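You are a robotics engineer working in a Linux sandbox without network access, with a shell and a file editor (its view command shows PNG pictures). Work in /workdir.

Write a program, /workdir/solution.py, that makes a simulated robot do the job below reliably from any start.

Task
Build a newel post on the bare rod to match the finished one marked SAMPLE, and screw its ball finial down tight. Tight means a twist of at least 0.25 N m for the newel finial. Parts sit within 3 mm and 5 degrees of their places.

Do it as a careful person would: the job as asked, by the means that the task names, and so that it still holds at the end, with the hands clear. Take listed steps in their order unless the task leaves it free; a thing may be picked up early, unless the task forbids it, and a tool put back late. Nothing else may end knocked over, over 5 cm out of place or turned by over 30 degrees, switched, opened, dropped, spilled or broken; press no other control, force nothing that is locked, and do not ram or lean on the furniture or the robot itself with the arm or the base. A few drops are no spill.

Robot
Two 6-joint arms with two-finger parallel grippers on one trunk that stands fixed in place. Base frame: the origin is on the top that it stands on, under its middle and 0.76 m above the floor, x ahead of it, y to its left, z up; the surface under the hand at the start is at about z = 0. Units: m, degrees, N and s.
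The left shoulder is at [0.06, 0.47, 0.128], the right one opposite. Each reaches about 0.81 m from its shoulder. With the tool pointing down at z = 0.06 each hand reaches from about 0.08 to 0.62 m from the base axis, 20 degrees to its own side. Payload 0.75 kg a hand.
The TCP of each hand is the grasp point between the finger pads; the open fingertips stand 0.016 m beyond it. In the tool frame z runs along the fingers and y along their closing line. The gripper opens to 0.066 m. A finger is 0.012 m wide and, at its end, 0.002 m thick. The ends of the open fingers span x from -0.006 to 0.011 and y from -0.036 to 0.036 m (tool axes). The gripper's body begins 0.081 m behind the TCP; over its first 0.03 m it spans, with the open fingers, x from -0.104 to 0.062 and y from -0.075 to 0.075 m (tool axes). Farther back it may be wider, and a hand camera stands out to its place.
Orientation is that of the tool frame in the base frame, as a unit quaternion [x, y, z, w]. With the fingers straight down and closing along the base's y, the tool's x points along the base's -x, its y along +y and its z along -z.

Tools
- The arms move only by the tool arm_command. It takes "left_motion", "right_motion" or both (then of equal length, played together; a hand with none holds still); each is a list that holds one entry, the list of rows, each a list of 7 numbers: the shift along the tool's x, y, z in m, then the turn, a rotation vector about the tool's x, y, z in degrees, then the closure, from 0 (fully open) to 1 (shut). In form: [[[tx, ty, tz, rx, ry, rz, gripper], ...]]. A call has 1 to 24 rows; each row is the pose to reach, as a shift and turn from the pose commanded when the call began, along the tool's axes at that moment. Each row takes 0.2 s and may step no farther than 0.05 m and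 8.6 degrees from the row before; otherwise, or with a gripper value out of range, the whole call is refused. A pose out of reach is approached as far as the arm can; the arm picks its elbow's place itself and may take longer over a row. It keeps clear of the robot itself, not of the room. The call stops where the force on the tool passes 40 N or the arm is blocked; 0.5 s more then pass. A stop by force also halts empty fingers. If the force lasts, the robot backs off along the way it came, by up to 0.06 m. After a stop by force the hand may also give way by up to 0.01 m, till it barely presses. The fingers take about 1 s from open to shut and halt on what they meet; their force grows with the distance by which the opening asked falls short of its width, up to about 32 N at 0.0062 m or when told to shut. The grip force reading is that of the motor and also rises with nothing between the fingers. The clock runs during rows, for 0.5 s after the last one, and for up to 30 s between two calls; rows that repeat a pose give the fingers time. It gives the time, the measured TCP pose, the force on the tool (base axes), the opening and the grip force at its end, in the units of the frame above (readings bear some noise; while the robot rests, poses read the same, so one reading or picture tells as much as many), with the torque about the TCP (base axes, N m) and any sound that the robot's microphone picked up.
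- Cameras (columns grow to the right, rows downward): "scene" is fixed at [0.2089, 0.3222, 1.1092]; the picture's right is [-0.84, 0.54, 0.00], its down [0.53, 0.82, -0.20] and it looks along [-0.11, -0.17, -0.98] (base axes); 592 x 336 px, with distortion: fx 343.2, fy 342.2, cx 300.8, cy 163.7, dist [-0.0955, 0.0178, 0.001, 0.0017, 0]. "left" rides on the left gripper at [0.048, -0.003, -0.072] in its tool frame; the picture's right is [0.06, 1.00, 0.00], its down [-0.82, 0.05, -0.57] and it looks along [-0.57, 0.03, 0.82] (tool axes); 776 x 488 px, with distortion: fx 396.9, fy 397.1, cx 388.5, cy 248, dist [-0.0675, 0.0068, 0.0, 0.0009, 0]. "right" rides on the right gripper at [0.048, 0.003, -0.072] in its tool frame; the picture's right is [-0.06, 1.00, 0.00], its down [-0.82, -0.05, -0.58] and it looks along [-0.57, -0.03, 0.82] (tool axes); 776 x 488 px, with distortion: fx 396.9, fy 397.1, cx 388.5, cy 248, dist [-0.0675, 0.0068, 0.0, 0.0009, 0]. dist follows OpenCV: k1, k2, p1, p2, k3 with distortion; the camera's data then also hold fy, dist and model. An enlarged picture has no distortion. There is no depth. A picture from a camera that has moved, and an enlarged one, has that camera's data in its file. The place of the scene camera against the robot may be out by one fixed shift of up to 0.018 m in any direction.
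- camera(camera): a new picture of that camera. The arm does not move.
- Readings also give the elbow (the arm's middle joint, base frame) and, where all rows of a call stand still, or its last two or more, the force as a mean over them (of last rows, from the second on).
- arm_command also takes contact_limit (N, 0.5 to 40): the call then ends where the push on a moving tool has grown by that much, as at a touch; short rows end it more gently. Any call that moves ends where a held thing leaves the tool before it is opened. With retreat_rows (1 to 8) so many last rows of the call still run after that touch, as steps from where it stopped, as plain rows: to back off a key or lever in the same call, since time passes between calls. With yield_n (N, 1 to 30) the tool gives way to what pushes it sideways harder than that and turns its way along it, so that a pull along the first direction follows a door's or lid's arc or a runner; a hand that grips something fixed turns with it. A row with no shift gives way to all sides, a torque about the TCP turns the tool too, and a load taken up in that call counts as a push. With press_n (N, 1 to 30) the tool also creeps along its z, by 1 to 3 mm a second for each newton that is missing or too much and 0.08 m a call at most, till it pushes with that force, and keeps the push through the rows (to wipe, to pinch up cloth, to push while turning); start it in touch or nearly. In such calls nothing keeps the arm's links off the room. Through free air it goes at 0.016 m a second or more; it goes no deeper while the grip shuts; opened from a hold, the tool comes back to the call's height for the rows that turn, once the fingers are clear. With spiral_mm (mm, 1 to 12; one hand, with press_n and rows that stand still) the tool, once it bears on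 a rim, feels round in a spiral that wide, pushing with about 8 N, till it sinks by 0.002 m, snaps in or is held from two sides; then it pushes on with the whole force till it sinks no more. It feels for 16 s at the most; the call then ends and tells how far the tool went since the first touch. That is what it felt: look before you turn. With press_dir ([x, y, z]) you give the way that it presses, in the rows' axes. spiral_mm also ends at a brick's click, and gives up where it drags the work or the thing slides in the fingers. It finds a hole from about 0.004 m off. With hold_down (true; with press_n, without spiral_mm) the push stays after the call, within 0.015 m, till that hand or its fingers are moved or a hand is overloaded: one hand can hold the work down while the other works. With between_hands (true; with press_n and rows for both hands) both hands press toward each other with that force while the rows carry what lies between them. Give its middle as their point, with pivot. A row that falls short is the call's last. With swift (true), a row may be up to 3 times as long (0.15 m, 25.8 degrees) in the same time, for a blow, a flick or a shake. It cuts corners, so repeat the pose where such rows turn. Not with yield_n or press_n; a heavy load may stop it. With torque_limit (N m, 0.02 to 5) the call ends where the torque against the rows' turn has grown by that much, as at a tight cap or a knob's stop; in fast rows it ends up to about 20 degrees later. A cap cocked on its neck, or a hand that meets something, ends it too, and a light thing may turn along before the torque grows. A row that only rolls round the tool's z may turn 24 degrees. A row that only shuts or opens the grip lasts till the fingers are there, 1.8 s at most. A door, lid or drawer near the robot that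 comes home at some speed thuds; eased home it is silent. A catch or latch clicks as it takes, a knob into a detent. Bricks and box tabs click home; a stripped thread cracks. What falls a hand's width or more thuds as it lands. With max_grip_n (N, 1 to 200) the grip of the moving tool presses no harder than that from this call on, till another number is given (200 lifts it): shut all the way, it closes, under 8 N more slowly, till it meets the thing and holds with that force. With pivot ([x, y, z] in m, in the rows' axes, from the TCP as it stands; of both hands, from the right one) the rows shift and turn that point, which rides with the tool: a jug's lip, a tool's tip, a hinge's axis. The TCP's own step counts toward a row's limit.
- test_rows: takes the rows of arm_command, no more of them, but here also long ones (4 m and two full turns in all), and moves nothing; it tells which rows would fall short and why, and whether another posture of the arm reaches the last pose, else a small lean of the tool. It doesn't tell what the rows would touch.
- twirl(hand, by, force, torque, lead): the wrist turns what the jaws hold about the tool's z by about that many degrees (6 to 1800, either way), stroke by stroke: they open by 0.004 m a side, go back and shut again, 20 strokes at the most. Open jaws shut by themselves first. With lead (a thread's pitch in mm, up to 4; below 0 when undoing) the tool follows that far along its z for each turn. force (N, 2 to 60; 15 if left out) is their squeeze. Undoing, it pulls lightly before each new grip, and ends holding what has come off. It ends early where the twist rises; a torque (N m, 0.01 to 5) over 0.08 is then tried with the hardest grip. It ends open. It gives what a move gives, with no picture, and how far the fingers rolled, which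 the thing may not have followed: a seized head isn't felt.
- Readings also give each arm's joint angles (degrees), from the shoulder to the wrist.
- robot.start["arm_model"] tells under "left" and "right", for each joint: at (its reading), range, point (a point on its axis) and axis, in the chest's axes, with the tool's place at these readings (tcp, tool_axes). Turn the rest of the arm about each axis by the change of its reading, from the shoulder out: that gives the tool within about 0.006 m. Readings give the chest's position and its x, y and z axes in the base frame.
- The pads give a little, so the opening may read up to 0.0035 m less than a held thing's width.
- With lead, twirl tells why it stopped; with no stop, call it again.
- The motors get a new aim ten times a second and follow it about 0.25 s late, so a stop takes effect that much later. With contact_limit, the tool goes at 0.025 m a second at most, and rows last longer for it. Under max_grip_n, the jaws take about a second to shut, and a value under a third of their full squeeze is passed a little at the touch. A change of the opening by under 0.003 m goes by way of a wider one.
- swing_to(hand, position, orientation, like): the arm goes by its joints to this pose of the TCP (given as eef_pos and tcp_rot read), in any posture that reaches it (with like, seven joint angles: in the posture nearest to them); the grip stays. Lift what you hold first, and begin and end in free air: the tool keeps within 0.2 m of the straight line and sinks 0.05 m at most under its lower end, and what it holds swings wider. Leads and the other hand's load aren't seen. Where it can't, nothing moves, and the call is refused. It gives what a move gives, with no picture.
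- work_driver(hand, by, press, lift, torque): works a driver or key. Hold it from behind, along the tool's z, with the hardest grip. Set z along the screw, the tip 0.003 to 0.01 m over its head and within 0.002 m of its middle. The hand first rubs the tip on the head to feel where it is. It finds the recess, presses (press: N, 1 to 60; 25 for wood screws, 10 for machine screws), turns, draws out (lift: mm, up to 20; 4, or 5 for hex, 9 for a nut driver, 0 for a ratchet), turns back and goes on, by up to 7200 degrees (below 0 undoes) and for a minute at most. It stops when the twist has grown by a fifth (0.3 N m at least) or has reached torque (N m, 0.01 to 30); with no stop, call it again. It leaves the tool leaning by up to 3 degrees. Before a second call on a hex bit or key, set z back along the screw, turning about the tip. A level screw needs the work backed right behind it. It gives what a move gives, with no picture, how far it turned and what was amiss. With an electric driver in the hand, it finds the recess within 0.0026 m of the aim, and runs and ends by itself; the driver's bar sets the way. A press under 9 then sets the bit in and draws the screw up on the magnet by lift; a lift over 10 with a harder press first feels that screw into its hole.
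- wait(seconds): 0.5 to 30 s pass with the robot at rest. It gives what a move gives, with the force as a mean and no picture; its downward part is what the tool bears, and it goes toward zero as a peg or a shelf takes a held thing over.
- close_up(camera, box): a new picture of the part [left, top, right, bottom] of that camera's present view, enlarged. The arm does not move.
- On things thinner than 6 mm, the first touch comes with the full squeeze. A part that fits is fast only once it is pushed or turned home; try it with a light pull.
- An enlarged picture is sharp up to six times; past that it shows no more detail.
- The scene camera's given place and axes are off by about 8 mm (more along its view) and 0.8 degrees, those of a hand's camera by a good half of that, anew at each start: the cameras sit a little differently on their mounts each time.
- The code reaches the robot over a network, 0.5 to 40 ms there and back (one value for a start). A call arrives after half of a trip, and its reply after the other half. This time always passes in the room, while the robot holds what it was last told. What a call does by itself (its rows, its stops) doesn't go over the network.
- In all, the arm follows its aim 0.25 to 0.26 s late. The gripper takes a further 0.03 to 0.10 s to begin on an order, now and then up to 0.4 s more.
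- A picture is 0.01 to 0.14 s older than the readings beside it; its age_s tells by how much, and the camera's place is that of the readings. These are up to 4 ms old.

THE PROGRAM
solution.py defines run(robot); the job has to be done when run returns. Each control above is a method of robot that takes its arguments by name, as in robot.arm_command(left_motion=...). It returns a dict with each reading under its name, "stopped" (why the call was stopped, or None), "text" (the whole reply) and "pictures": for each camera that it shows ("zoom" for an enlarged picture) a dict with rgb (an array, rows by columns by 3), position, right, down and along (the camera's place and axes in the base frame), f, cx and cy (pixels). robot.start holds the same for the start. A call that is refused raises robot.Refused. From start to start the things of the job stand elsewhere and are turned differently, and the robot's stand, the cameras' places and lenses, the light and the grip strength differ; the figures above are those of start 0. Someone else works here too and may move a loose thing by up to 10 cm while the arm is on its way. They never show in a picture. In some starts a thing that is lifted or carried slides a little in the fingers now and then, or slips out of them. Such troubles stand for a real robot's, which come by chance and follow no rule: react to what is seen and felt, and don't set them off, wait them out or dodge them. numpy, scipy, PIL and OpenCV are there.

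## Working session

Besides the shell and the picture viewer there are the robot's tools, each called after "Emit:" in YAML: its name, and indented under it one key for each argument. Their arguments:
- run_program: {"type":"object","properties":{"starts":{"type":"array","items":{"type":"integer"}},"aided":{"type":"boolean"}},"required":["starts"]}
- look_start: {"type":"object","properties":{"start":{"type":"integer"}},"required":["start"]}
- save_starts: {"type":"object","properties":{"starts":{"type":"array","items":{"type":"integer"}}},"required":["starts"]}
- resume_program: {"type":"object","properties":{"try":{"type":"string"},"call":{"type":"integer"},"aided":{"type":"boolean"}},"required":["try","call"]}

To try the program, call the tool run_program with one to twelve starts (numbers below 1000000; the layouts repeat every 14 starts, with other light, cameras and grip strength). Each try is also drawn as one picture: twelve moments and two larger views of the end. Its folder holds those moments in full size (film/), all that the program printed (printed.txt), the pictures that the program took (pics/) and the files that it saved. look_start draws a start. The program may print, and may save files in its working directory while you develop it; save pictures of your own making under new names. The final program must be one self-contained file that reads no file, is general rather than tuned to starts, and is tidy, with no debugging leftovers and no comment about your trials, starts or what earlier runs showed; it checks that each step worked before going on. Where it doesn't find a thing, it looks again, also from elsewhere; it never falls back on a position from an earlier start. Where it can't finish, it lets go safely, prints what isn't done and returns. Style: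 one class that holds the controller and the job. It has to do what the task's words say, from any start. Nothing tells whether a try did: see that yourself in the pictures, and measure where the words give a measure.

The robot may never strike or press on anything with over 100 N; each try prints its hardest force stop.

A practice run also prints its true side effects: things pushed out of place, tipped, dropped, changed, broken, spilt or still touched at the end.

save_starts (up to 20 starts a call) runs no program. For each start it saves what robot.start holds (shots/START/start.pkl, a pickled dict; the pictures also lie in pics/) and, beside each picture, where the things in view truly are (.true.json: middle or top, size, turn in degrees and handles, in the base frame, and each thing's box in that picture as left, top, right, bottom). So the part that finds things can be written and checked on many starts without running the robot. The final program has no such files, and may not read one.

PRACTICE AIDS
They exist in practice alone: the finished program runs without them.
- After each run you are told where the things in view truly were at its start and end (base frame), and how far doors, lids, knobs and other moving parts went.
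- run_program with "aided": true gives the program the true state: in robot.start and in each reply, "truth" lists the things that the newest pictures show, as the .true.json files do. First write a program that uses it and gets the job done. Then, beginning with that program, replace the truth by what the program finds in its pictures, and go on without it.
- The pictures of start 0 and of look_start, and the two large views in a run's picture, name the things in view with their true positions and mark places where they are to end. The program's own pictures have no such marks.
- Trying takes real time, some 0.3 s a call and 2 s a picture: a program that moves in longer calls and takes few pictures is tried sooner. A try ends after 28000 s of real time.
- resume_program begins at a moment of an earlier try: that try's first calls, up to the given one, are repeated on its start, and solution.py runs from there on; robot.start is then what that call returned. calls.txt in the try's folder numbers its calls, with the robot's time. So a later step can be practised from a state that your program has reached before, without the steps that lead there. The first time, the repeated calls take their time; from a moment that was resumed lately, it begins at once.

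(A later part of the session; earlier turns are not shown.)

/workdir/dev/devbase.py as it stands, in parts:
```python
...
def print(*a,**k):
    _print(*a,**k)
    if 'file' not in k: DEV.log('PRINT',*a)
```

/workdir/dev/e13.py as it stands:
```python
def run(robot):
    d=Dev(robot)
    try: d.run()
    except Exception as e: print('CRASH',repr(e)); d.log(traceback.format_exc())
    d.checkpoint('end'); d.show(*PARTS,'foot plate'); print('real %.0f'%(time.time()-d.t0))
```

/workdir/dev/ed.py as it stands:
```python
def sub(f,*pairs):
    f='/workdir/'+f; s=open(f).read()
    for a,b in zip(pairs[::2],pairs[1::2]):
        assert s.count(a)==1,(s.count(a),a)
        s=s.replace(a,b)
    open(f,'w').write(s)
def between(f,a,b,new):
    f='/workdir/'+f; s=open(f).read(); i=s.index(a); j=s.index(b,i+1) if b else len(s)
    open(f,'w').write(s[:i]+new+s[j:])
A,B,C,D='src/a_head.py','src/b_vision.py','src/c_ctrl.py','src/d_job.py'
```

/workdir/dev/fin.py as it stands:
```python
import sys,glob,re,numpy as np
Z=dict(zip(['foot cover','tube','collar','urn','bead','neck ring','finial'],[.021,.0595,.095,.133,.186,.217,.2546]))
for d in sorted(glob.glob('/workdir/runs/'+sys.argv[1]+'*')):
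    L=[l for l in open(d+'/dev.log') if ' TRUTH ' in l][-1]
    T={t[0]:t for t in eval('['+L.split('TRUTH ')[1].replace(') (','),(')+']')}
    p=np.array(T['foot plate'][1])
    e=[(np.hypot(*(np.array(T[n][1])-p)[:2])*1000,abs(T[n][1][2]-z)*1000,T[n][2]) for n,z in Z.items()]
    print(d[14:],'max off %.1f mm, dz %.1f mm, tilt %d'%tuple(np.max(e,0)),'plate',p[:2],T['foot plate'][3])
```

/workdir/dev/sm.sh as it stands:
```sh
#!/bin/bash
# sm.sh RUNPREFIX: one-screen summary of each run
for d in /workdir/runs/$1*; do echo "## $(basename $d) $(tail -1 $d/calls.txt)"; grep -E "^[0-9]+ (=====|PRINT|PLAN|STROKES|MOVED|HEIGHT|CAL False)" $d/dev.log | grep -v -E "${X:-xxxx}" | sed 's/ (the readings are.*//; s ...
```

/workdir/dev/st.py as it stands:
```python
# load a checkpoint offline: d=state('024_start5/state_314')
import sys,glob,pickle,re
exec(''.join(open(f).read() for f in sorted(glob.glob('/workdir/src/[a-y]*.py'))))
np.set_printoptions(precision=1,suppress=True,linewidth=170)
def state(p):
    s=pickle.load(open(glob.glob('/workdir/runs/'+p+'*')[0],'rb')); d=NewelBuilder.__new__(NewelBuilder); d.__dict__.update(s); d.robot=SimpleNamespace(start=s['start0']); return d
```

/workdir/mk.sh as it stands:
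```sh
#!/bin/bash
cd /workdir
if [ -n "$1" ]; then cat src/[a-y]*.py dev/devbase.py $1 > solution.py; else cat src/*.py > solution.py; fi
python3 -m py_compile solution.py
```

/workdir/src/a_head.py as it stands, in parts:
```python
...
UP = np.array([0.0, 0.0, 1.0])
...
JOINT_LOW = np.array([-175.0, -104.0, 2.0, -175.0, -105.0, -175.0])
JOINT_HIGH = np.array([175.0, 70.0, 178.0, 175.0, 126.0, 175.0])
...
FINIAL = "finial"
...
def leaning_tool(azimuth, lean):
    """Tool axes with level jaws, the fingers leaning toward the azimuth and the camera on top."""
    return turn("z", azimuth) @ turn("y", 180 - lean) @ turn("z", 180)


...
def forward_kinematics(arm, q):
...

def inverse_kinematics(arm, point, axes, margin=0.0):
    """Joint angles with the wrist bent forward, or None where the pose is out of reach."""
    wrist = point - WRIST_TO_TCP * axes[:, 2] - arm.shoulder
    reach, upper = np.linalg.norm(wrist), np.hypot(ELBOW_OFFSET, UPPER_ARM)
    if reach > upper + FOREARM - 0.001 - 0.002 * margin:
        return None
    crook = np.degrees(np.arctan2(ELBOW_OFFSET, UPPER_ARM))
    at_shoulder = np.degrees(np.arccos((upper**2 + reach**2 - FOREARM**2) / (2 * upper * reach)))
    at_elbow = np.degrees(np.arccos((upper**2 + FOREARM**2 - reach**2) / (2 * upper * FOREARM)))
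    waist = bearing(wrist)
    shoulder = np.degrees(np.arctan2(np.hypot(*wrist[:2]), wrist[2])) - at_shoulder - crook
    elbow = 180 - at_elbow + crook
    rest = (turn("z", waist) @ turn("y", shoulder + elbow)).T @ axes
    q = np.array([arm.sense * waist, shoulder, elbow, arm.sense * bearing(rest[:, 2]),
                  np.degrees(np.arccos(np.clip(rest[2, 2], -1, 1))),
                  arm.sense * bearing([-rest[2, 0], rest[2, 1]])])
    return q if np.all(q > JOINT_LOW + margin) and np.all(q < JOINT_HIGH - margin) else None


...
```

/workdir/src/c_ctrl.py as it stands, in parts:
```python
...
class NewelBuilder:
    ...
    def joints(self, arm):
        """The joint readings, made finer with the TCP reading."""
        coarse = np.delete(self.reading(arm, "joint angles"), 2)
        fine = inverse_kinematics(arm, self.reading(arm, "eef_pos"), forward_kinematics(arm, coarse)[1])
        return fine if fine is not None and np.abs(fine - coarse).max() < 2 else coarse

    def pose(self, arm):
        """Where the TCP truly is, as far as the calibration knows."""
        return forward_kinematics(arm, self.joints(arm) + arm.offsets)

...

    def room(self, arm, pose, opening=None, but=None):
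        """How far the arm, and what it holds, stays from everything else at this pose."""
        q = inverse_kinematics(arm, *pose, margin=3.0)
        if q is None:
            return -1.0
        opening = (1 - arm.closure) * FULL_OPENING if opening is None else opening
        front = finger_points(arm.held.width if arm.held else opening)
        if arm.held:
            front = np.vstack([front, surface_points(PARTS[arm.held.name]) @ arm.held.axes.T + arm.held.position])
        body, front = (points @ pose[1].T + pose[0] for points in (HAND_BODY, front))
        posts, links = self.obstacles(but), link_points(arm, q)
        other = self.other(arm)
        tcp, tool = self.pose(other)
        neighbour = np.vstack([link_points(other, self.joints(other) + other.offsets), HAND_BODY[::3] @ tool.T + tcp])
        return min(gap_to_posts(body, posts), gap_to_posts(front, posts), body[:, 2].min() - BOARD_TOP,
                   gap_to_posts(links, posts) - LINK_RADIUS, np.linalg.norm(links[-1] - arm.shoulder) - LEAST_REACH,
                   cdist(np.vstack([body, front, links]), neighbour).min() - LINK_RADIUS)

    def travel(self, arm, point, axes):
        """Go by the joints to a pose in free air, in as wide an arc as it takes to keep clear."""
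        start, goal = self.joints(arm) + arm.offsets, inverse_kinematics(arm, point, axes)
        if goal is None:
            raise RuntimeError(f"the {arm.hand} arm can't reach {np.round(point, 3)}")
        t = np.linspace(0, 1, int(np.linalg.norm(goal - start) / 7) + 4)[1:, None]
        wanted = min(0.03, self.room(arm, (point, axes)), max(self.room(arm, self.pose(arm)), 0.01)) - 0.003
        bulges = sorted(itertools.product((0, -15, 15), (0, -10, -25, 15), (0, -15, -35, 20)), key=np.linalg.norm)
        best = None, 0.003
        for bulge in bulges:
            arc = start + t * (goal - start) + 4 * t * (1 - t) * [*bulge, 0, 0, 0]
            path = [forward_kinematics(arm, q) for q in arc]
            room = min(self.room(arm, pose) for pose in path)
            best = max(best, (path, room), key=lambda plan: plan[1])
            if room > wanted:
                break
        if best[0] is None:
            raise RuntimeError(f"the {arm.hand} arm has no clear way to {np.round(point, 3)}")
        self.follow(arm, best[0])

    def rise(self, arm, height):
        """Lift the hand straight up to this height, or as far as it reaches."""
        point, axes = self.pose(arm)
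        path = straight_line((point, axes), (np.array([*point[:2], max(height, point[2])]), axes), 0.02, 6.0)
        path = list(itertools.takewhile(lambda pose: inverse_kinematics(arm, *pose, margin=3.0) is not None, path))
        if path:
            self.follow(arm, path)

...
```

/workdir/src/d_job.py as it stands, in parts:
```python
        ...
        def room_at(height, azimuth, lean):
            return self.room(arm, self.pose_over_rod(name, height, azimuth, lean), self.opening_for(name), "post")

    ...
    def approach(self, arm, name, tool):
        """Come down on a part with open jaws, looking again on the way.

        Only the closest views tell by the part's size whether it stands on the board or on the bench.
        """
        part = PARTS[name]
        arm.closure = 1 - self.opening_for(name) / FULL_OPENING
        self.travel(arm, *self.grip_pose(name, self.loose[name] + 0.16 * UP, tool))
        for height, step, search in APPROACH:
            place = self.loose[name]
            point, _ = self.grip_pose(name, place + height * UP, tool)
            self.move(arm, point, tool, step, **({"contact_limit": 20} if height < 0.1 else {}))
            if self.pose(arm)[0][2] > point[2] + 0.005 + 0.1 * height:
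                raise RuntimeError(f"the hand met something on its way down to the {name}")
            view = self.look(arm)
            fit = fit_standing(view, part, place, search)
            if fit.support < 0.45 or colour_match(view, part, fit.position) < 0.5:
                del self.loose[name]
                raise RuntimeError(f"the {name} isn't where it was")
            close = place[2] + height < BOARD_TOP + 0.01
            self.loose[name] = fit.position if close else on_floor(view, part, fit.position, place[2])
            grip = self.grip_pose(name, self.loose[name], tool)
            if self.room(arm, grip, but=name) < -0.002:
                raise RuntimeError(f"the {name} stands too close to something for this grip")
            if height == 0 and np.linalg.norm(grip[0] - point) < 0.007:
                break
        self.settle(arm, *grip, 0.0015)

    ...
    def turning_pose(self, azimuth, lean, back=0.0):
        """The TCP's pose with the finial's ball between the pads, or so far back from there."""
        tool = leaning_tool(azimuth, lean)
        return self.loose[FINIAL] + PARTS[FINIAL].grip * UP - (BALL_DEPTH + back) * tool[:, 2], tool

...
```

Emit:
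run_program:
  starts: [221,222,223,224,225,226,227,228,229,230,231,232]
  aided: true

```text
start 221: the program ran to its end; ended at 860 s after 590 calls; force stops 0; side effects: none; picture: runs/035_start221/film.png
truly, at the start (base frame, m): 
truly, at the end (base frame, m): 
The post is built, and its finial is screwed down with 0.43 N m.
real 1472

start 222: the program ran to its end; ended at 724 s after 480 calls; force stops 0; side effects: none; picture: runs/035_start222/film.png
truly, at the start (base frame, m): newel foot plate middle [0.136, -0.019, 0.118], turned -93.0 degrees; newel foot cover middle [0.087, 0.124, 0.026], turned -88.0 degrees; newel tube middle [0.152, 0.286, 0.043], turned -88.0 degrees; newel collar middle [0.022, 0.282, 0.023], turned -88.0 degrees; newel urn middle [0.155, 0.201, 0.045], turned -88.0 degrees; newel bead middle [0.072, 0.219, 0.038], turned -88.0 degrees; newel neck ring middle [0.011, 0.162, 0.023], turned -88.0 degrees; newel finial middle [0.167, 0.116, 0.045], turned -88.0 degrees; gear wheel middle [0.512, -0.521, 0.04], turned -90.0 degrees; cement flake middle [0.394, -0.38, 0.002], turned 29.0 degrees; cement flake middle [0.458, -0.39, 0.002], turned 71.0 degrees; cement flake middle [0.448, -0.354, 0.002], turned 48.0 degrees; cement flake middle [0.482, -0.376, 0.002], turned -57.0 degrees; wire end middle [0.461, -0.314, 0.001], turned -47.0 degrees; cement flake middle [0.426, -0.3, 0.002], turned 13.0 degrees; rusty plate middle [0.296, -0.332, 0.002], turned -90.0 degrees
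truly, at the end (base frame, m): 
The post is built, and its finial is screwed down with 0.44 N m.
real 1347

start 223: the program ran to its end; ended at 763 s after 511 calls; force stops 0; side effects: none; picture: runs/035_start223/film.png
truly, at the start (base frame, m): newel foot plate middle [0.147, -0.018, 0.118], turned -86.0 degrees; newel foot cover middle [0.078, 0.131, 0.026], turned -89.0 degrees; newel tube middle [0.145, 0.292, 0.043], turned -89.0 degrees; newel collar middle [0.015, 0.29, 0.023], turned -89.0 degrees; newel urn middle [0.147, 0.207, 0.045], turned -89.0 degrees; newel bead middle [0.065, 0.225, 0.038], turned -89.0 degrees; newel neck ring middle [0.003, 0.169, 0.023], turned -89.0 degrees; newel finial middle [0.159, 0.122, 0.045], turned -89.0 degrees; gear wheel middle [0.512, -0.521, 0.04], turned -90.0 degrees; cement flake middle [0.394, -0.38, 0.002], turned 29.0 degrees; cement flake middle [0.458, -0.39, 0.002], turned 71.0 degrees; cement flake middle [0.448, -0.354, 0.002], turned 48.0 degrees; cement flake middle [0.482, -0.376, 0.002], turned -57.0 degrees; wire end middle [0.461, -0.314, 0.001], turned -47.0 degrees; cement flake middle [0.426, -0.3, 0.002], turned 13.0 degrees; rusty plate middle [0.296, -0.332, 0.002], turned -90.0 degrees
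truly, at the end (base frame, m): 
Setback: the tube slipped out of the fingers.
Setback: the tube slipped out of the fingers.
The post is built, and its finial is screwed down with 0.44 N m.
real 1393

start 224: the program ran to its end; ended at 704 s after 465 calls; force stops 0; side effects: none; picture: runs/035_start224/film.png
truly, at the start (base frame, m): newel foot plate middle [0.146, -0.022, 0.118], turned -89.0 degrees; newel foot cover middle [0.087, 0.12, 0.026], turned -90.0 degrees; newel tube middle [0.156, 0.28, 0.043], turned -90.0 degrees; newel collar middle [0.026, 0.279, 0.023], turned -90.0 degrees; newel urn middle [0.157, 0.195, 0.045], turned -90.0 degrees; newel bead middle [0.074, 0.214, 0.038], turned -90.0 degrees; newel neck ring middle [0.012, 0.159, 0.023], turned -90.0 degrees; newel finial middle [0.167, 0.11, 0.045], turned -90.0 degrees; gear wheel middle [0.512, -0.521, 0.04], turned -90.0 degrees; cement flake middle [0.394, -0.38, 0.002], turned 29.0 degrees; cement flake middle [0.458, -0.39, 0.002], turned 71.0 degrees; cement flake middle [0.448, -0.354, 0.002], turned 48.0 degrees; cement flake middle [0.482, -0.376, 0.002], turned -57.0 degrees; cement flake middle [0.487, -0.335, 0.002], turned 35.0 degrees; wire end middle [0.461, -0.314, 0.001], turned -47.0 degrees; cement flake middle [0.426, -0.3, 0.002], turned 13.0 degrees
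truly, at the end (base frame, m): 
truly, parts that move: pliers handle turns from 0 (shut) to 32 (open) degrees: 0 at the start, 0 to 0 on the way, 0 at the end
The post is built, and its finial is screwed down with 0.42 N m.
real 1236

start 225: the program ran to its end; ended at 737 s after 484 calls; force stops 0; side effects: none; picture: runs/035_start225/film.png
truly, at the start (base frame, m): newel foot plate middle [0.139, -0.016, 0.118], turned -84.0 degrees; newel foot cover middle [0.09, 0.125, 0.026], turned -90.0 degrees; newel tube middle [0.16, 0.285, 0.043], turned -90.0 degrees; newel collar middle [0.03, 0.285, 0.023], turned -90.0 degrees; newel urn middle [0.16, 0.2, 0.045], turned -90.0 degrees; newel bead middle [0.078, 0.22, 0.038], turned -90.0 degrees; newel neck ring middle [0.015, 0.165, 0.023], turned -90.0 degrees; newel finial middle [0.17, 0.115, 0.045], turned -90.0 degrees; gear wheel middle [0.512, -0.521, 0.04], turned -90.0 degrees; cement flake middle [0.394, -0.38, 0.002], turned 29.0 degrees; cement flake middle [0.458, -0.39, 0.002], turned 71.0 degrees; cement flake middle [0.448, -0.354, 0.002], turned 48.0 degrees; gate clamp middle [0.374, 0.335, 0.026], turned -6.0 degrees; glass clip middle [0.381, 0.454, 0.01], turned -35.0 degrees; stained base cover middle [0.394, 0.487, 0.014], turned -32.0 degrees; end cap middle [0.444, 0.441, 0.009], turned 0.0 degrees
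truly, at the end (base frame, m): 
truly, parts that move: pliers handle turns from 0 (shut) to 32 (open) degrees: 0 at the start, 0 to 0 on the way, 0 at the end
Setback: the bead isn't where it was.
The post is built, and its finial is screwed down with 0.41 N m.
real 1287

start 226: the program ran to its end; ended at 724 s after 473 calls; force stops 0; side effects: none; picture: runs/035_start226/film.png
truly, at the start (base frame, m): newel foot plate middle [0.133, -0.022, 0.118], turned -90.0 degrees; newel foot cover middle [0.081, 0.135, 0.026], turned -88.0 degrees; newel tube middle [0.147, 0.296, 0.043], turned -88.0 degrees; newel collar middle [0.017, 0.293, 0.023], turned -88.0 degrees; newel urn middle [0.149, 0.211, 0.045], turned -88.0 degrees; newel bead middle [0.067, 0.229, 0.038], turned -88.0 degrees; newel neck ring middle [0.005, 0.173, 0.023], turned -88.0 degrees; newel finial middle [0.161, 0.127, 0.045], turned -88.0 degrees; gear wheel middle [0.512, -0.521, 0.04], turned -90.0 degrees; cement flake middle [0.394, -0.38, 0.002], turned 29.0 degrees; cement flake middle [0.458, -0.39, 0.002], turned 71.0 degrees; cement flake middle [0.448, -0.354, 0.002], turned 48.0 degrees; cement flake middle [0.482, -0.376, 0.002], turned -57.0 degrees; wire end middle [0.461, -0.314, 0.001], turned -47.0 degrees; cement flake middle [0.426, -0.3, 0.002], turned 13.0 degrees; rusty plate middle [0.296, -0.332, 0.002], turned -90.0 degrees
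truly, at the end (base frame, m): newel foot plate middle [0.134, -0.022, 0.118], turned -90.0 degrees; newel foot cover middle [0.134, -0.022, 0.021], turned 136.0 degrees; newel tube middle [0.134, -0.022, 0.059], turned -101.0 degrees; newel collar middle [0.133, -0.022, 0.095], turned 102.0 degrees; newel urn middle [0.133, -0.022, 0.133], turned -111.0 degrees; newel bead middle [0.133, -0.022, 0.186], turned -82.0 degrees; newel neck ring middle [0.133, -0.022, 0.217], turned -94.0 degrees; newel finial middle [0.134, -0.022, 0.255], turned -157.0 degrees; ball finial middle [0.317, 0.55, 0.034], turned 151.0 degrees; stained base cover middle [0.394, 0.487, 0.014], turned -32.0 degrees; ball finial middle [0.229, 0.521, 0.031], turned 37.0 degrees; gate clamp middle [0.374, 0.335, 0.026], turned -6.0 degrees; pipe elbow middle [0.391, 0.58, 0.022], turned -106.0 degrees; gear wheel middle [0.512, -0.521, 0.04], turned -90.0 degrees; cement flake middle [0.394, -0.38, 0.002], turned 29.0 degrees; round blank middle [0.363, 0.614, 0.019], turned -92.0 degrees
truly, parts that move: pliers handle turns from 0 (shut) to 32 (open) degrees: 0 at the start, 0 to 0 on the way, 0 at the end
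The post is built, and its finial is screwed down with 0.55 N m.
real 1274

start 227: the program ran to its end; ended at 755 s after 484 calls; force stops 0; side effects: none; picture: runs/035_start227/film.png
truly, at the start (base frame, m): newel foot plate middle [0.139, -0.037, 0.118], turned -95.0 degrees; newel foot cover middle [0.09, 0.13, 0.026], turned -81.0 degrees; newel tube middle [0.133, 0.299, 0.043], turned -81.0 degrees; newel collar middle [0.005, 0.279, 0.023], turned -81.0 degrees; newel urn middle [0.147, 0.216, 0.045], turned -81.0 degrees; newel bead middle [0.063, 0.222, 0.038], turned -81.0 degrees; newel neck ring middle [0.01, 0.158, 0.023], turned -81.0 degrees; newel finial middle [0.171, 0.133, 0.045], turned -81.0 degrees; gear wheel middle [0.512, -0.521, 0.04], turned -90.0 degrees; cement flake middle [0.394, -0.38, 0.002], turned 29.0 degrees; cement flake middle [0.458, -0.39, 0.002], turned 71.0 degrees; cement flake middle [0.448, -0.354, 0.002], turned 48.0 degrees; cement flake middle [0.482, -0.376, 0.002], turned -57.0 degrees; cement flake middle [0.487, -0.335, 0.002], turned 35.0 degrees; wire end middle [0.461, -0.314, 0.001], turned -47.0 degrees; cement flake middle [0.426, -0.3, 0.002], turned 13.0 degrees
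truly, at the end (base frame, m): 
truly, parts that move: pliers handle turns from 0 (shut) to 32 (open) degrees: 0 at the start, 0 to 0 on the way, 0 at the end
Setback: the right arm has no clear way to [ 0.1 -0.   0.3].
Setback: the right arm has no clear way to [ 0.1 -0.   0.3].
The post is built, and its finial is screwed down with 0.42 N m.
real 1397

start 228: the program ran to its end; ended at 707 s after 471 calls; force stops 0; side effects: none; picture: runs/035_start228/film.png
truly, at the start (base frame, m): newel foot plate middle [0.132, -0.032, 0.118], turned -88.0 degrees; newel foot cover middle [0.095, 0.136, 0.026], turned -83.0 degrees; newel tube middle [0.143, 0.303, 0.043], turned -83.0 degrees; newel collar middle [0.014, 0.286, 0.023], turned -83.0 degrees; newel urn middle [0.154, 0.219, 0.045], turned -83.0 degrees; newel bead middle [0.07, 0.228, 0.038], turned -83.0 degrees; newel neck ring middle [0.015, 0.166, 0.023], turned -83.0 degrees; newel finial middle [0.175, 0.136, 0.045], turned -83.0 degrees; gear wheel middle [0.512, -0.521, 0.04], turned -90.0 degrees; cement flake middle [0.394, -0.38, 0.002], turned 29.0 degrees; cement flake middle [0.458, -0.39, 0.002], turned 71.0 degrees; cement flake middle [0.448, -0.354, 0.002], turned 48.0 degrees; cement flake middle [0.482, -0.376, 0.002], turned -57.0 degrees; wire end middle [0.461, -0.314, 0.001], turned -47.0 degrees; cement flake middle [0.426, -0.3, 0.002], turned 13.0 degrees; rusty plate middle [0.296, -0.332, 0.002], turned -90.0 degrees
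truly, at the end (base frame, m): newel foot plate middle [0.133, -0.033, 0.118], turned -88.0 degrees; newel foot cover middle [0.133, -0.033, 0.021], turned 137.0 degrees; newel tube middle [0.133, -0.033, 0.059], turned -90.0 degrees; newel collar middle [0.133, -0.033, 0.095], turned 111.0 degrees; newel urn middle [0.133, -0.033, 0.133], turned -104.0 degrees; newel bead middle [0.133, -0.033, 0.186], turned -76.0 degrees; newel neck ring middle [0.133, -0.033, 0.217], turned -90.0 degrees; newel finial middle [0.133, -0.033, 0.255], turned -168.0 degrees; stained base cover middle [0.394, 0.487, 0.014], turned -32.0 degrees; glass clip middle [0.381, 0.454, 0.01], turned -35.0 degrees; gate clamp middle [0.374, 0.335, 0.026], turned -6.0 degrees; gear wheel middle [0.512, -0.521, 0.04], turned -90.0 degrees; end cap middle [0.444, 0.441, 0.009], turned 0.0 degrees; cement flake middle [0.394, -0.38, 0.002], turned 29.0 degrees; ribbed ball middle [0.29, 0.641, 0.035], turned 110.0 degrees; cement flake middle [0.458, -0.39, 0.002], turned 71.0 degrees
truly, parts that move: pliers handle turns from 0 (shut) to 32 (open) degrees: 0 at the start, 0 to 0 on the way, 0 at the end
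The post is built, and its finial is screwed down with 0.58 N m.
real 1227

start 229: the program ran to its end; ended at 706 s after 462 calls; force stops 0; side effects: none; picture: runs/035_start229/film.png
truly, at the start (base frame, m): newel foot plate middle [0.156, -0.011, 0.118], turned -90.0 degrees; newel foot cover middle [0.09, 0.125, 0.026], turned -90.0 degrees; newel tube middle [0.16, 0.285, 0.043], turned -90.0 degrees; newel collar middle [0.03, 0.285, 0.023], turned -90.0 degrees; newel urn middle [0.16, 0.2, 0.045], turned -90.0 degrees; newel bead middle [0.078, 0.22, 0.038], turned -90.0 degrees; newel neck ring middle [0.015, 0.165, 0.023], turned -90.0 degrees; newel finial middle [0.17, 0.115, 0.045], turned -90.0 degrees; gear wheel middle [0.512, -0.521, 0.04], turned -90.0 degrees; cement flake middle [0.394, -0.38, 0.002], turned 29.0 degrees; cement flake middle [0.458, -0.39, 0.002], turned 71.0 degrees; cement flake middle [0.448, -0.354, 0.002], turned 48.0 degrees; cement flake middle [0.482, -0.376, 0.002], turned -57.0 degrees; cement flake middle [0.487, -0.335, 0.002], turned 35.0 degrees; wire end middle [0.461, -0.314, 0.001], turned -47.0 degrees; cement flake middle [0.426, -0.3, 0.002], turned 13.0 degrees
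truly, at the end (base frame, m): 
The post is built, and its finial is screwed down with 0.43 N m.
real 1300

start 230: the program ran to its end; ended at 709 s after 467 calls; force stops 0; side effects: none; picture: runs/035_start230/film.png
truly, at the start (base frame, m): newel foot plate middle [0.148, -0.023, 0.118], turned -98.0 degrees; newel foot cover middle [0.079, 0.126, 0.026], turned -91.0 degrees; newel tube middle [0.151, 0.285, 0.043], turned -91.0 degrees; newel collar middle [0.021, 0.287, 0.023], turned -91.0 degrees; newel urn middle [0.15, 0.2, 0.045], turned -91.0 degrees; newel bead middle [0.069, 0.221, 0.038], turned -91.0 degrees; newel neck ring middle [0.005, 0.167, 0.023], turned -91.0 degrees; newel finial middle [0.159, 0.115, 0.045], turned -91.0 degrees; gear wheel middle [0.512, -0.521, 0.04], turned -90.0 degrees; cement flake middle [0.394, -0.38, 0.002], turned 29.0 degrees; cement flake middle [0.458, -0.39, 0.002], turned 71.0 degrees; cement flake middle [0.448, -0.354, 0.002], turned 48.0 degrees; cement flake middle [0.482, -0.376, 0.002], turned -57.0 degrees; wire end middle [0.461, -0.314, 0.001], turned -47.0 degrees; cement flake middle [0.426, -0.3, 0.002], turned 13.0 degrees; rusty plate middle [0.296, -0.332, 0.002], turned -90.0 degrees
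truly, at the end (base frame, m): 
Setback: the neck ring isn't where it was.
The post is built, and its finial is screwed down with 0.45 N m.
real 1253

start 231: the program ran to its end; ended at 718 s after 464 calls; force stops 0; side effects: none; picture: runs/035_start231/film.png
truly, at the start (base frame, m): 
truly, at the end (base frame, m): 
The post is built, and its finial is screwed down with 0.50 N m.
real 1258

start 232: the program ran to its end; ended at 879 s after 599 calls; force stops 0; side effects: none; picture: runs/035_start232/film.png
truly, at the start (base frame, m): newel foot plate middle [0.133, -0.03, 0.118], turned -94.0 degrees; newel foot cover middle [0.077, 0.119, 0.026], turned -89.0 degrees; newel tube middle [0.144, 0.28, 0.043], turned -89.0 degrees; newel collar middle [0.014, 0.277, 0.023], turned -89.0 degrees; newel urn middle [0.146, 0.195, 0.045], turned -89.0 degrees; newel bead middle [0.063, 0.213, 0.038], turned -89.0 degrees; newel neck ring middle [0.001, 0.157, 0.023], turned -89.0 degrees; newel finial middle [0.157, 0.11, 0.045], turned -89.0 degrees; gear wheel middle [0.512, -0.521, 0.04], turned -90.0 degrees; cement flake middle [0.394, -0.38, 0.002], turned 29.0 degrees; cement flake middle [0.458, -0.39, 0.002], turned 71.0 degrees; cement flake middle [0.448, -0.354, 0.002], turned 48.0 degrees; clamp nut middle [0.34, 0.317, 0.03], turned -6.0 degrees; cement flake middle [0.482, -0.376, 0.002], turned -57.0 degrees; gate clamp middle [0.374, 0.335, 0.026], turned -6.0 degrees; stone chip middle [0.304, 0.342, 0.004], turned -27.0 degrees
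truly, at the end (base frame, m): 
The post is built, and its finial is screwed down with 0.38 N m.
real 1486
```

```bash
cd /workdir && python3 dev/fin.py 035; grep -n -E "bead slipped" -B3 -A3 runs/034_start218/dev.log | cut -c1-200; grep -E "MOVED bead" runs/034_start218/dev.log | cut -c1-140; W=100 X="HEIGHT|=====" dev/sm.sh 035_start227;  W=100 X="HEIGHT|PLAN" dev/sm.sh 035_start221; W=100 X="HEIGHT|PLAN" dev/sm.sh 035_start232
```

```text
035_start221 max off 1.4 mm, dz 0.5 mm, tilt 0 plate [ 0.073 -0.077] -90.0
035_start222 max off 1.0 mm, dz 0.5 mm, tilt 0 plate [ 0.136 -0.019] -93.0
035_start223 max off 1.0 mm, dz 0.5 mm, tilt 0 plate [ 0.147 -0.018] -86.0
035_start224 max off 0.0 mm, dz 0.5 mm, tilt 0 plate [ 0.146 -0.022] -89.0
035_start225 max off 1.4 mm, dz 0.5 mm, tilt 0 plate [ 0.14  -0.018] -85.0
035_start226 max off 1.0 mm, dz 0.5 mm, tilt 0 plate [ 0.134 -0.022] -90.0
035_start227 max off 1.4 mm, dz 0.5 mm, tilt 0 plate [ 0.139 -0.038] -95.0
035_start228 max off 0.0 mm, dz 0.5 mm, tilt 0 plate [ 0.133 -0.033] -88.0
035_start229 max off 1.0 mm, dz 0.5 mm, tilt 0 plate [ 0.158 -0.015] -93.0
035_start230 max off 1.4 mm, dz 0.5 mm, tilt 0 plate [ 0.148 -0.024] -98.0
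035_start231 max off 1.0 mm, dz 0.5 mm, tilt 0 plate [ 0.156 -0.026] -99.0
035_start232 max off 1.0 mm, dz 0.5 mm, tilt 0 plate [ 0.097 -0.039] -93.0
379-318 pick>approach>settle l t 541.5 p [ 72.6 221.2  43.4] az -140 lean 44.1 F [1.0, -1.7, 4.8] Mz 0.09 w 65.9 0.1  
380-319 pick>set_jaws l t 543.0 p [ 71.5 221.1  42.9] az -140 lean 44.4 F [2.2, -2.5, 4.9] Mz -0.11 w 51.2 33.1 {'max_grip_n': 200} 
381-321 pick>rise l t 545.7 p [ 69.8 221.8 196.8] az -141 lean 44.6 F [1.3, -1.9, 5.0] Mz -0.19 w 0.0 25.6  stopped in row 8 (left hand): the held thing left the tool; the commanded pose is now the me
382:321 PRINT Setback: the bead slipped out of the fingers.
383-322 free_hand>set_jaws l t 547.8 p [ 70.3 221.5 196.3] az -140 lean 44.4 F [1.1, -1.0, 2.5] Mz -0.18 w 65.6 0.1 {'max_grip_n': 200} 
384-323 free_hand>rise l t 549.1 p [ 67.7 221.  270.2] az -140 lean 45.6 F [0.8, -0.6, -7.7] Mz 0.16 w 65.6 0.1  
385-324 survey>survey>travel l t 550.7 p [ 98.1 239.4 299.8] az -123 lean 39.9 F [-0.7, -2.2, -7.3] Mz 0.15 w 65.6 0.1  
## 035_start227 484 754.8 s camera
34 PLAN foot cover rod az -135 grip 85 30 room 14.7; 88 PLAN tube rod az -135 grip -135 44 room 21.9; 135 PLAN collar rod az -136 grip 30 40 room 16.1; 185 PLAN urn rod az -135 grip -115 44 room 20.4; 230 PLAN bead rod az -135 grip -140 44 room 17.5; 271 PLAN neck ring rod az -135 grip -135 40 room 22.3; 313 PLAN finial rod az -135 grip -110 44 room 36.5; 354 STROKES right -10 50 -250 (-190, -10); 357 PRINT Setback: the right arm has no clear way to [ 0.1 -0.   0.3].; 365 STROKES right 0 320 90 (170, -10); 368 PRINT Setback: the right arm has no clear way to [ 0.1 -0.   0.3].; 376 STROKES right -10 50 -250 (-190, -10); 481 PRINT The post is built, and its finial is screwed down with 0.42 N m.; 484 PRINT; 
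-0.05 0.08 -0.01 0.33 0.32 0.31 0.42 0.41 
## 035_start221 590 859.9 s camera
10 MOVED foot plate [0.143, -0.031, 0.118] -> [0.073, -0.077, 0.118] tilt 0 yaw -90.0; 25 CAL False [(array([0., 0., 0., 0., 0., 0.]), array([0., 0., 0.]), array([ 50.9,   2.3, -75.2])), ; 
45 ===== foot cover; 
106 ===== tube; 127 MOVED tube [0.165, 0.271, 0.043] -> [0.169, 0.269, 0.043] tilt 0 yaw -89.0; 
155 ===== collar; 
207 ===== urn; 
255 ===== bead; 
296 ===== neck ring; 
338 ===== finial; 
378 ===== tighten; 383 STROKES right 0 190 100 (100, 0); 587 PRINT The post is built, and its finial is screwed down with 0.43 N m.; 590 PRINT; 
-0.03 0.00 -0.05 0.23 0.22 0.31 0.34 0.38 
## 035_start232 599 878.6 s camera
10 MOVED foot plate [0.133, -0.03, 0.118] -> [0.063, -0.039, 0.118] tilt 0 yaw -94.0; 25 CAL False [(array([0., 0., 0., 0., 0., 0.]), array([0., 0., 0.]), array([ 48.4,  -1.5, -75.3])), ; 
48 ===== foot cover; 55 MOVED foot plate [0.063, -0.04, 0.118] -> [0.097, -0.039, 0.118] tilt 0 yaw -93.0; 
119 ===== tube; 
163 ===== collar; 
214 ===== urn; 
258 ===== bead; 
301 ===== neck ring; 
343 ===== finial; 
384 ===== tighten; 389 STROKES right 0 210 120 (120, 10); 596 PRINT The post is built, and its finial is screwed down with 0.38 N m.; 599 PRINT; 
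0.14 0.26 0.22 0.29 0.34 0.34 0.43 0.41 
```

```bash
cd /workdir && awk '$1>=349 && $1<=380' runs/035_start227/dev.log | grep -E " t [0-9]|PRINT|STROKES" | sed 's/ F \[.*//' | cut -c1-130; ls runs/035_start227/state_*tighten*; grep -E "bead" runs/034_start218/dev.log | grep -E "LOOSE|TRUTH" | tail -4 | cut -c1-260; ls runs/034_start218/view_32*
```

```text
350 tighten>tighten>watch_post>travel l t 516.8 p [264.7  92.7 247.7] az 88 lean -30.4
351 tighten>tighten>watch_post>travel l t 518.9 p [280.3 130.7 223. ] az 50 lean -34.0
353 tighten>tighten>watch_post>travel r t 520.8 p [ 280.  -208.2  221.4] az -50 lean -34.0
354 STROKES right -10 50 -250 (-190, -10)
355 tighten>tighten>watch_post>travel l t 524.1 p [279.8 130.9 220.1] az 50 lean -34.0
357 PRINT Setback: the right arm has no clear way to [ 0.1 -0.   0.3].
358 rise l t 527.5 p [277.2 130.5 358.3] az 50 lean -34.2
359 is_fitted>watch_post>travel r t 528.6 p [ 280.2 -208.5  221.3] az -50 lean -33.9
362 tighten>tighten>watch_post>travel r t 531.1 p [ 282.1 -211.9  221.3] az -50 lean -33.7
364 tighten>tighten>watch_post>travel l t 533.8 p [280.  127.9 220.4] az 50 lean -34.0
365 STROKES right 0 320 90 (170, -10)
366 tighten>tighten>watch_post>travel l t 537.4 p [279.8 134.6 219.7] az 50 lean -33.8
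368 PRINT Setback: the right arm has no clear way to [ 0.1 -0.   0.3].
369 rise l t 540.9 p [279.3 134.3 360.6] az 50 lean -34.1
370 is_fitted>watch_post>travel r t 542.1 p [ 279.5 -207.1  219.8] az -50 lean -34.1
373 tighten>tighten>watch_post>travel r t 544.5 p [ 280.6 -212.6  221. ] az -50 lean -34.0
375 tighten>tighten>watch_post>travel l t 547.2 p [279.  128.8 219.9] az 50 lean -34.0
376 STROKES right -10 50 -250 (-190, -10)
377 tighten>tighten>watch_post>travel l t 550.4 p [278.  135.  219.7] az 50 lean -34.0
380 tighten>tighten>reach_ball>travel r t 557.4 p [ 196.4 -103.5  358.2] az -142 lean -4.1
runs/035_start227/state_349_tighten.pkl
runs/035_start227/state_361_tighten.pkl
runs/035_start227/state_372_tighten.pkl
288 LOOSE {'bead': ([70, 218, 15], 8), 'neck ring': ([7, 163, 15], 8), 'finial': ([160, 113, 15], 4)}
302 LOOSE {'bead': ([70, 218, 15], 8), 'neck ring': ([7, 163, 15], 8), 'finial': ([160, 113, 15], 4)}
325 LOOSE {'neck ring': ([7, 163, 15], 8), 'finial': ([160, 113, 15], 4), 'bead': ([139, 158, 15], 4)}
575 TRUTH ('foot cover', [0.133, -0.03, 0.021], 0, 151.0) ('tube', [0.133, -0.03, 0.059], 0, -101.0) ('collar', [0.133, -0.03, 0.095], 0, 108.0) ('urn', [0.133, -0.03, 0.133], 0, -119.0) ('bead', [0.133, -0.03, 0.186], 180, 132.0) ('neck ring', [0.133, -0.03, 
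runs/034_start218/view_320_pick.pkl
runs/034_start218/view_325_survey-survey.pkl
runs/034_start218/view_327_watch_post.pkl
runs/034_start218/view_328_.pkl
```

```bash
cd /workdir && cat > /tmp/t.py <<'EOF'
exec(open('/workdir/dev/st.py').read())
d=state('035_start227/state_361'); L,R=d.arms
Q={'left':inverse_kinematics(L,np.array([.2798,.1309,.2201]),leaning_tool(50,-34)),'right':inverse_kinematics(R,np.array([.280,-.2082,.2214]),leaning_tool(-50,-34))}
d.joints=lambda arm:Q[arm.hand]-arm.offsets
d.loose[FINIAL]=R.post.position+.234*UP
print(d.loose,d.sample,Q)
for way in ((-190,-10),(170,-10)):
    P=d.turning_pose(*way,.06); goal=inverse_kinematics(R,*P); start=Q['right']
    print(P[0]*1000,goal,'room',d.room(R,P),d.room(R,d.pose(R)))
    t=np.linspace(0,1,int(np.linalg.norm(goal-start)/7)+4)[1:,None]
    for b in [(0,0,0),(0,-10,-15),(0,-25,-35),(15,0,0),(-15,0,0),(0,15,-35)]:
        arc=start+t*(goal-start)+4*t*(1-t)*[*b,0,0,0]
        print(b,np.round([1000*d.room(R,forward_kinematics(R,q)) for q in arc[::2]]).astype(int))
EOF
python3 /tmp/t.py
```

```text
{'finial': array([ 0.1, -0. ,  0.2])} [ 0.1 -0.3  0. ] {'left': array([ 41. ,   5.5,  91.2,  34.2,  83.9, -92.9]), 'right': array([  31.1,   -3. ,  101.4,   33.6,   88. , -102. ])}
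[137.5 -38.9 335.7] [ 84.4  26.3  30.9 -11.9 122.9  87.9] room 0.03354981996045858 0.08488787581314722
(0, 0, 0) [85 85 85 85 85 84 84 70 56 43 30 18 10  9 13 22 32]
(0, -10, -15) [85 85 85 85 85 85 85 85 85 85 84 84 82 74 64 55 45]
(0, -25, -35) [   85    83    82    81    80    80    80    80    81 -1000 -1000 -1000 -1000 -1000 -1000 -1000    48]
(15, 0, 0) [85 85 85 83 63 43 29 22 20 13  9  9 13 18 24 30 30]
(-15, 0, 0) [85 85 85 85 85 84 84 83 82 77 71 65 59 53 47 35 30]
(0, 15, -35) [   85    85    83    80    69    59    49    41    34 -1000 -1000 -1000 -1000 -1000 -1000 -1000    32]
[137.5 -38.9 335.7] [ 84.4  26.3  30.9 -11.9 122.9  87.9] room 0.03354981996045858 0.08488787581314722
(0, 0, 0) [85 85 85 85 85 84 84 70 56 43 30 18 10  9 13 22 32]
(0, -10, -15) [85 85 85 85 85 85 85 85 85 85 84 84 82 74 64 55 45]
(0, -25, -35) [   85    83    82    81    80    80    80    80    81 -1000 -1000 -1000 -1000 -1000 -1000 -1000    48]
(15, 0, 0) [85 85 85 83 63 43 29 22 20 13  9  9 13 18 24 30 30]
(-15, 0, 0) [85 85 85 85 85 84 84 83 82 77 71 65 59 53 47 35 30]
(0, 15, -35) [   85    85    83    80    69    59    49    41    34 -1000 -1000 -1000 -1000 -1000 -1000 -1000    32]
```

```bash
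cd /workdir && cat > /tmp/e.py <<'EOF'
exec(open('/workdir/dev/ed.py').read())
sub(C,'''    def room(self, arm, pose, opening=None, but=None):
        """How far the arm, and what it holds, stays from everything else at this pose."""
        q = inverse_kinematics(arm, *pose, margin=3.0)
''','''    def room(self, arm, pose, opening=None, but=None, margin=3.0):
        """How far the arm, and what it holds, stays from everything else at this pose.

        There is no room where a joint comes within the margin of its stop.
        """
        q = inverse_kinematics(arm, *pose, margin)
''','''        wanted = min(0.03, self.room(arm, (point, axes)), max(self.room(arm, self.pose(arm)), 0.01)) - 0.003
''','''        room_at = functools.partial(self.room, arm, margin=1.0)
        wanted = min(0.03, room_at((point, axes)), max(room_at(self.pose(arm)), 0.01)) - 0.003
''','''            room = min(self.room(arm, pose) for pose in path)
''','''            room = min(map(room_at, path))
''')
sub(D,'''            if self.room(arm, grip, but=name) < -0.002:''','''            if self.room(arm, grip, but=name, margin=1.0) < -0.002:''')
EOF
python3 /tmp/e.py; ./mk.sh dev/e13.py; grep -h "out of reach\|can't reach" runs/03*/dev.log | cut -c1-200 | head
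python3 - <<'EOF'
import glob,numpy as np
lo=np.array([-175,-104,2,-175,-105,-175]);hi=np.array([175,70,178,175,126,175])
m=[]
for f in glob.glob('/workdir/runs/03[1245]*/joints.log'):
    A=np.array([[float(x) for x in l.split()[5:]] for l in open(f)]); c=A[:,6:12]
    m.append(np.r_[(c-lo).min(0),(hi-c).min(0)])
print(np.round(np.min(m,0),1))
EOF
```

```text
[172.1  56.8  24.4 115.6 122.    2.4  47.8  19.5  24.3  83.5   0.3   1.4]
```

```bash
cd /workdir && cat > /tmp/e.py <<'EOF'
exec(open('/workdir/dev/ed.py').read())
sub(A,'''    return q if np.all(q > JOINT_LOW + margin) and np.all(q < JOINT_HIGH - margin) else None
''','''    return q if in_range(q, margin) else None
''','''def inverse_kinematics(''','''def in_range(q, margin):
    return np.all(q > JOINT_LOW + margin) and np.all(q < JOINT_HIGH - margin)


def inverse_kinematics(''')
sub(C,'''        """How far the arm, and what it holds, stays from everything else at this pose.

        There is no room where a joint comes within the margin of its stop.
        """
        q = inverse_kinematics(arm, *pose, margin)
''','''        """How far the arm, and what it holds, stays from everything else at this pose."""
        q = self.posture(arm, pose, margin)
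''','''    def room(self, arm,''','''    def posture(self, arm, pose, margin=3.0):
        """The joint angles of a pose, or None if a joint would come within the margin of its stop."""
        q = inverse_kinematics(arm, *pose, margin)
        return q if q is not None and in_range(q - arm.offsets, margin) else None

    def room(self, arm,''','''lambda pose: inverse_kinematics(arm, *pose, margin=3.0) is not None''','''lambda pose: self.posture(arm, pose) is not None''')
EOF
python3 /tmp/e.py; ./mk.sh dev/e13.py; grep -h "CAL True" runs/035*/dev.log | grep -o "array(\[[^]]*\]), array" | grep -E "(,.*){5}" | sed 's/array(//; s/), array//' | head -24 | paste - - 
```

```text
[ 1.4,  0.2, -0.5, -4.5, -2.4, -2.9]	[-0.5,  0.3, -0.6,  1. , -2.9,  0.7]
[ 0.5, -0.1, -0.2, -1.8, -0.4, -0.1]	[ 0.4,  0. , -0.2,  0.1, -1.2, -0.5]
[ 0.7,  0.6,  0.1, -1.3, -0. ,  3.9]	[ 0.2,  0.2, -0. , -1.1,  0.7, -2.9]
[ 1.4,  0.2,  0. , -4.2, -1.3,  1.7]	[-1. , -0.2, -0.3,  3.7, -1.3, -0.2]
[ 0.3,  0.3, -0.3, -2.3,  0.1,  1.9]	[ 1.7,  0.1, -0.2, -4. , -2.3,  0.5]
[ 0.5,  0. ,  0.2, -2.2,  0.5,  2.4]	[-1.3, -0.2,  0.2,  4.1,  0.1, -0.4]
[ 0.5,  0.3, -0.3, -0.2, -2.1,  1. ]	[ 0.2,  0.1, -0.1, -2.2, -0.8, -0.6]
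[ 0.4,  0.6,  0.1, -0.9, -1.3,  1.8]	[ 0.9,  0.3, -0.4, -2.6, -1.6, -3.3]
[ 0.1,  0.5, -0.4, -0.5,  1.9, -2.3]	[ 0.8,  0.7, -0.1, -1.9,  1.4,  0.1]
[ 0.9,  0.1,  0.1, -2.7, -0.1,  2.8]	[-0.6, -0.2, -0.1,  1.8,  0.4, -3.4]
[ 0.6,  0. , -0.3, -2.5, -0.7, -5.3]	[ 0. ,  0.1, -0.2,  0.6, -1.4, -1.4]
[ 1.4, -0. , -0.1, -2.4, -1.8,  1.4]	[-2.5, -0.3,  0. ,  4.9,  0.6,  1.1]
```

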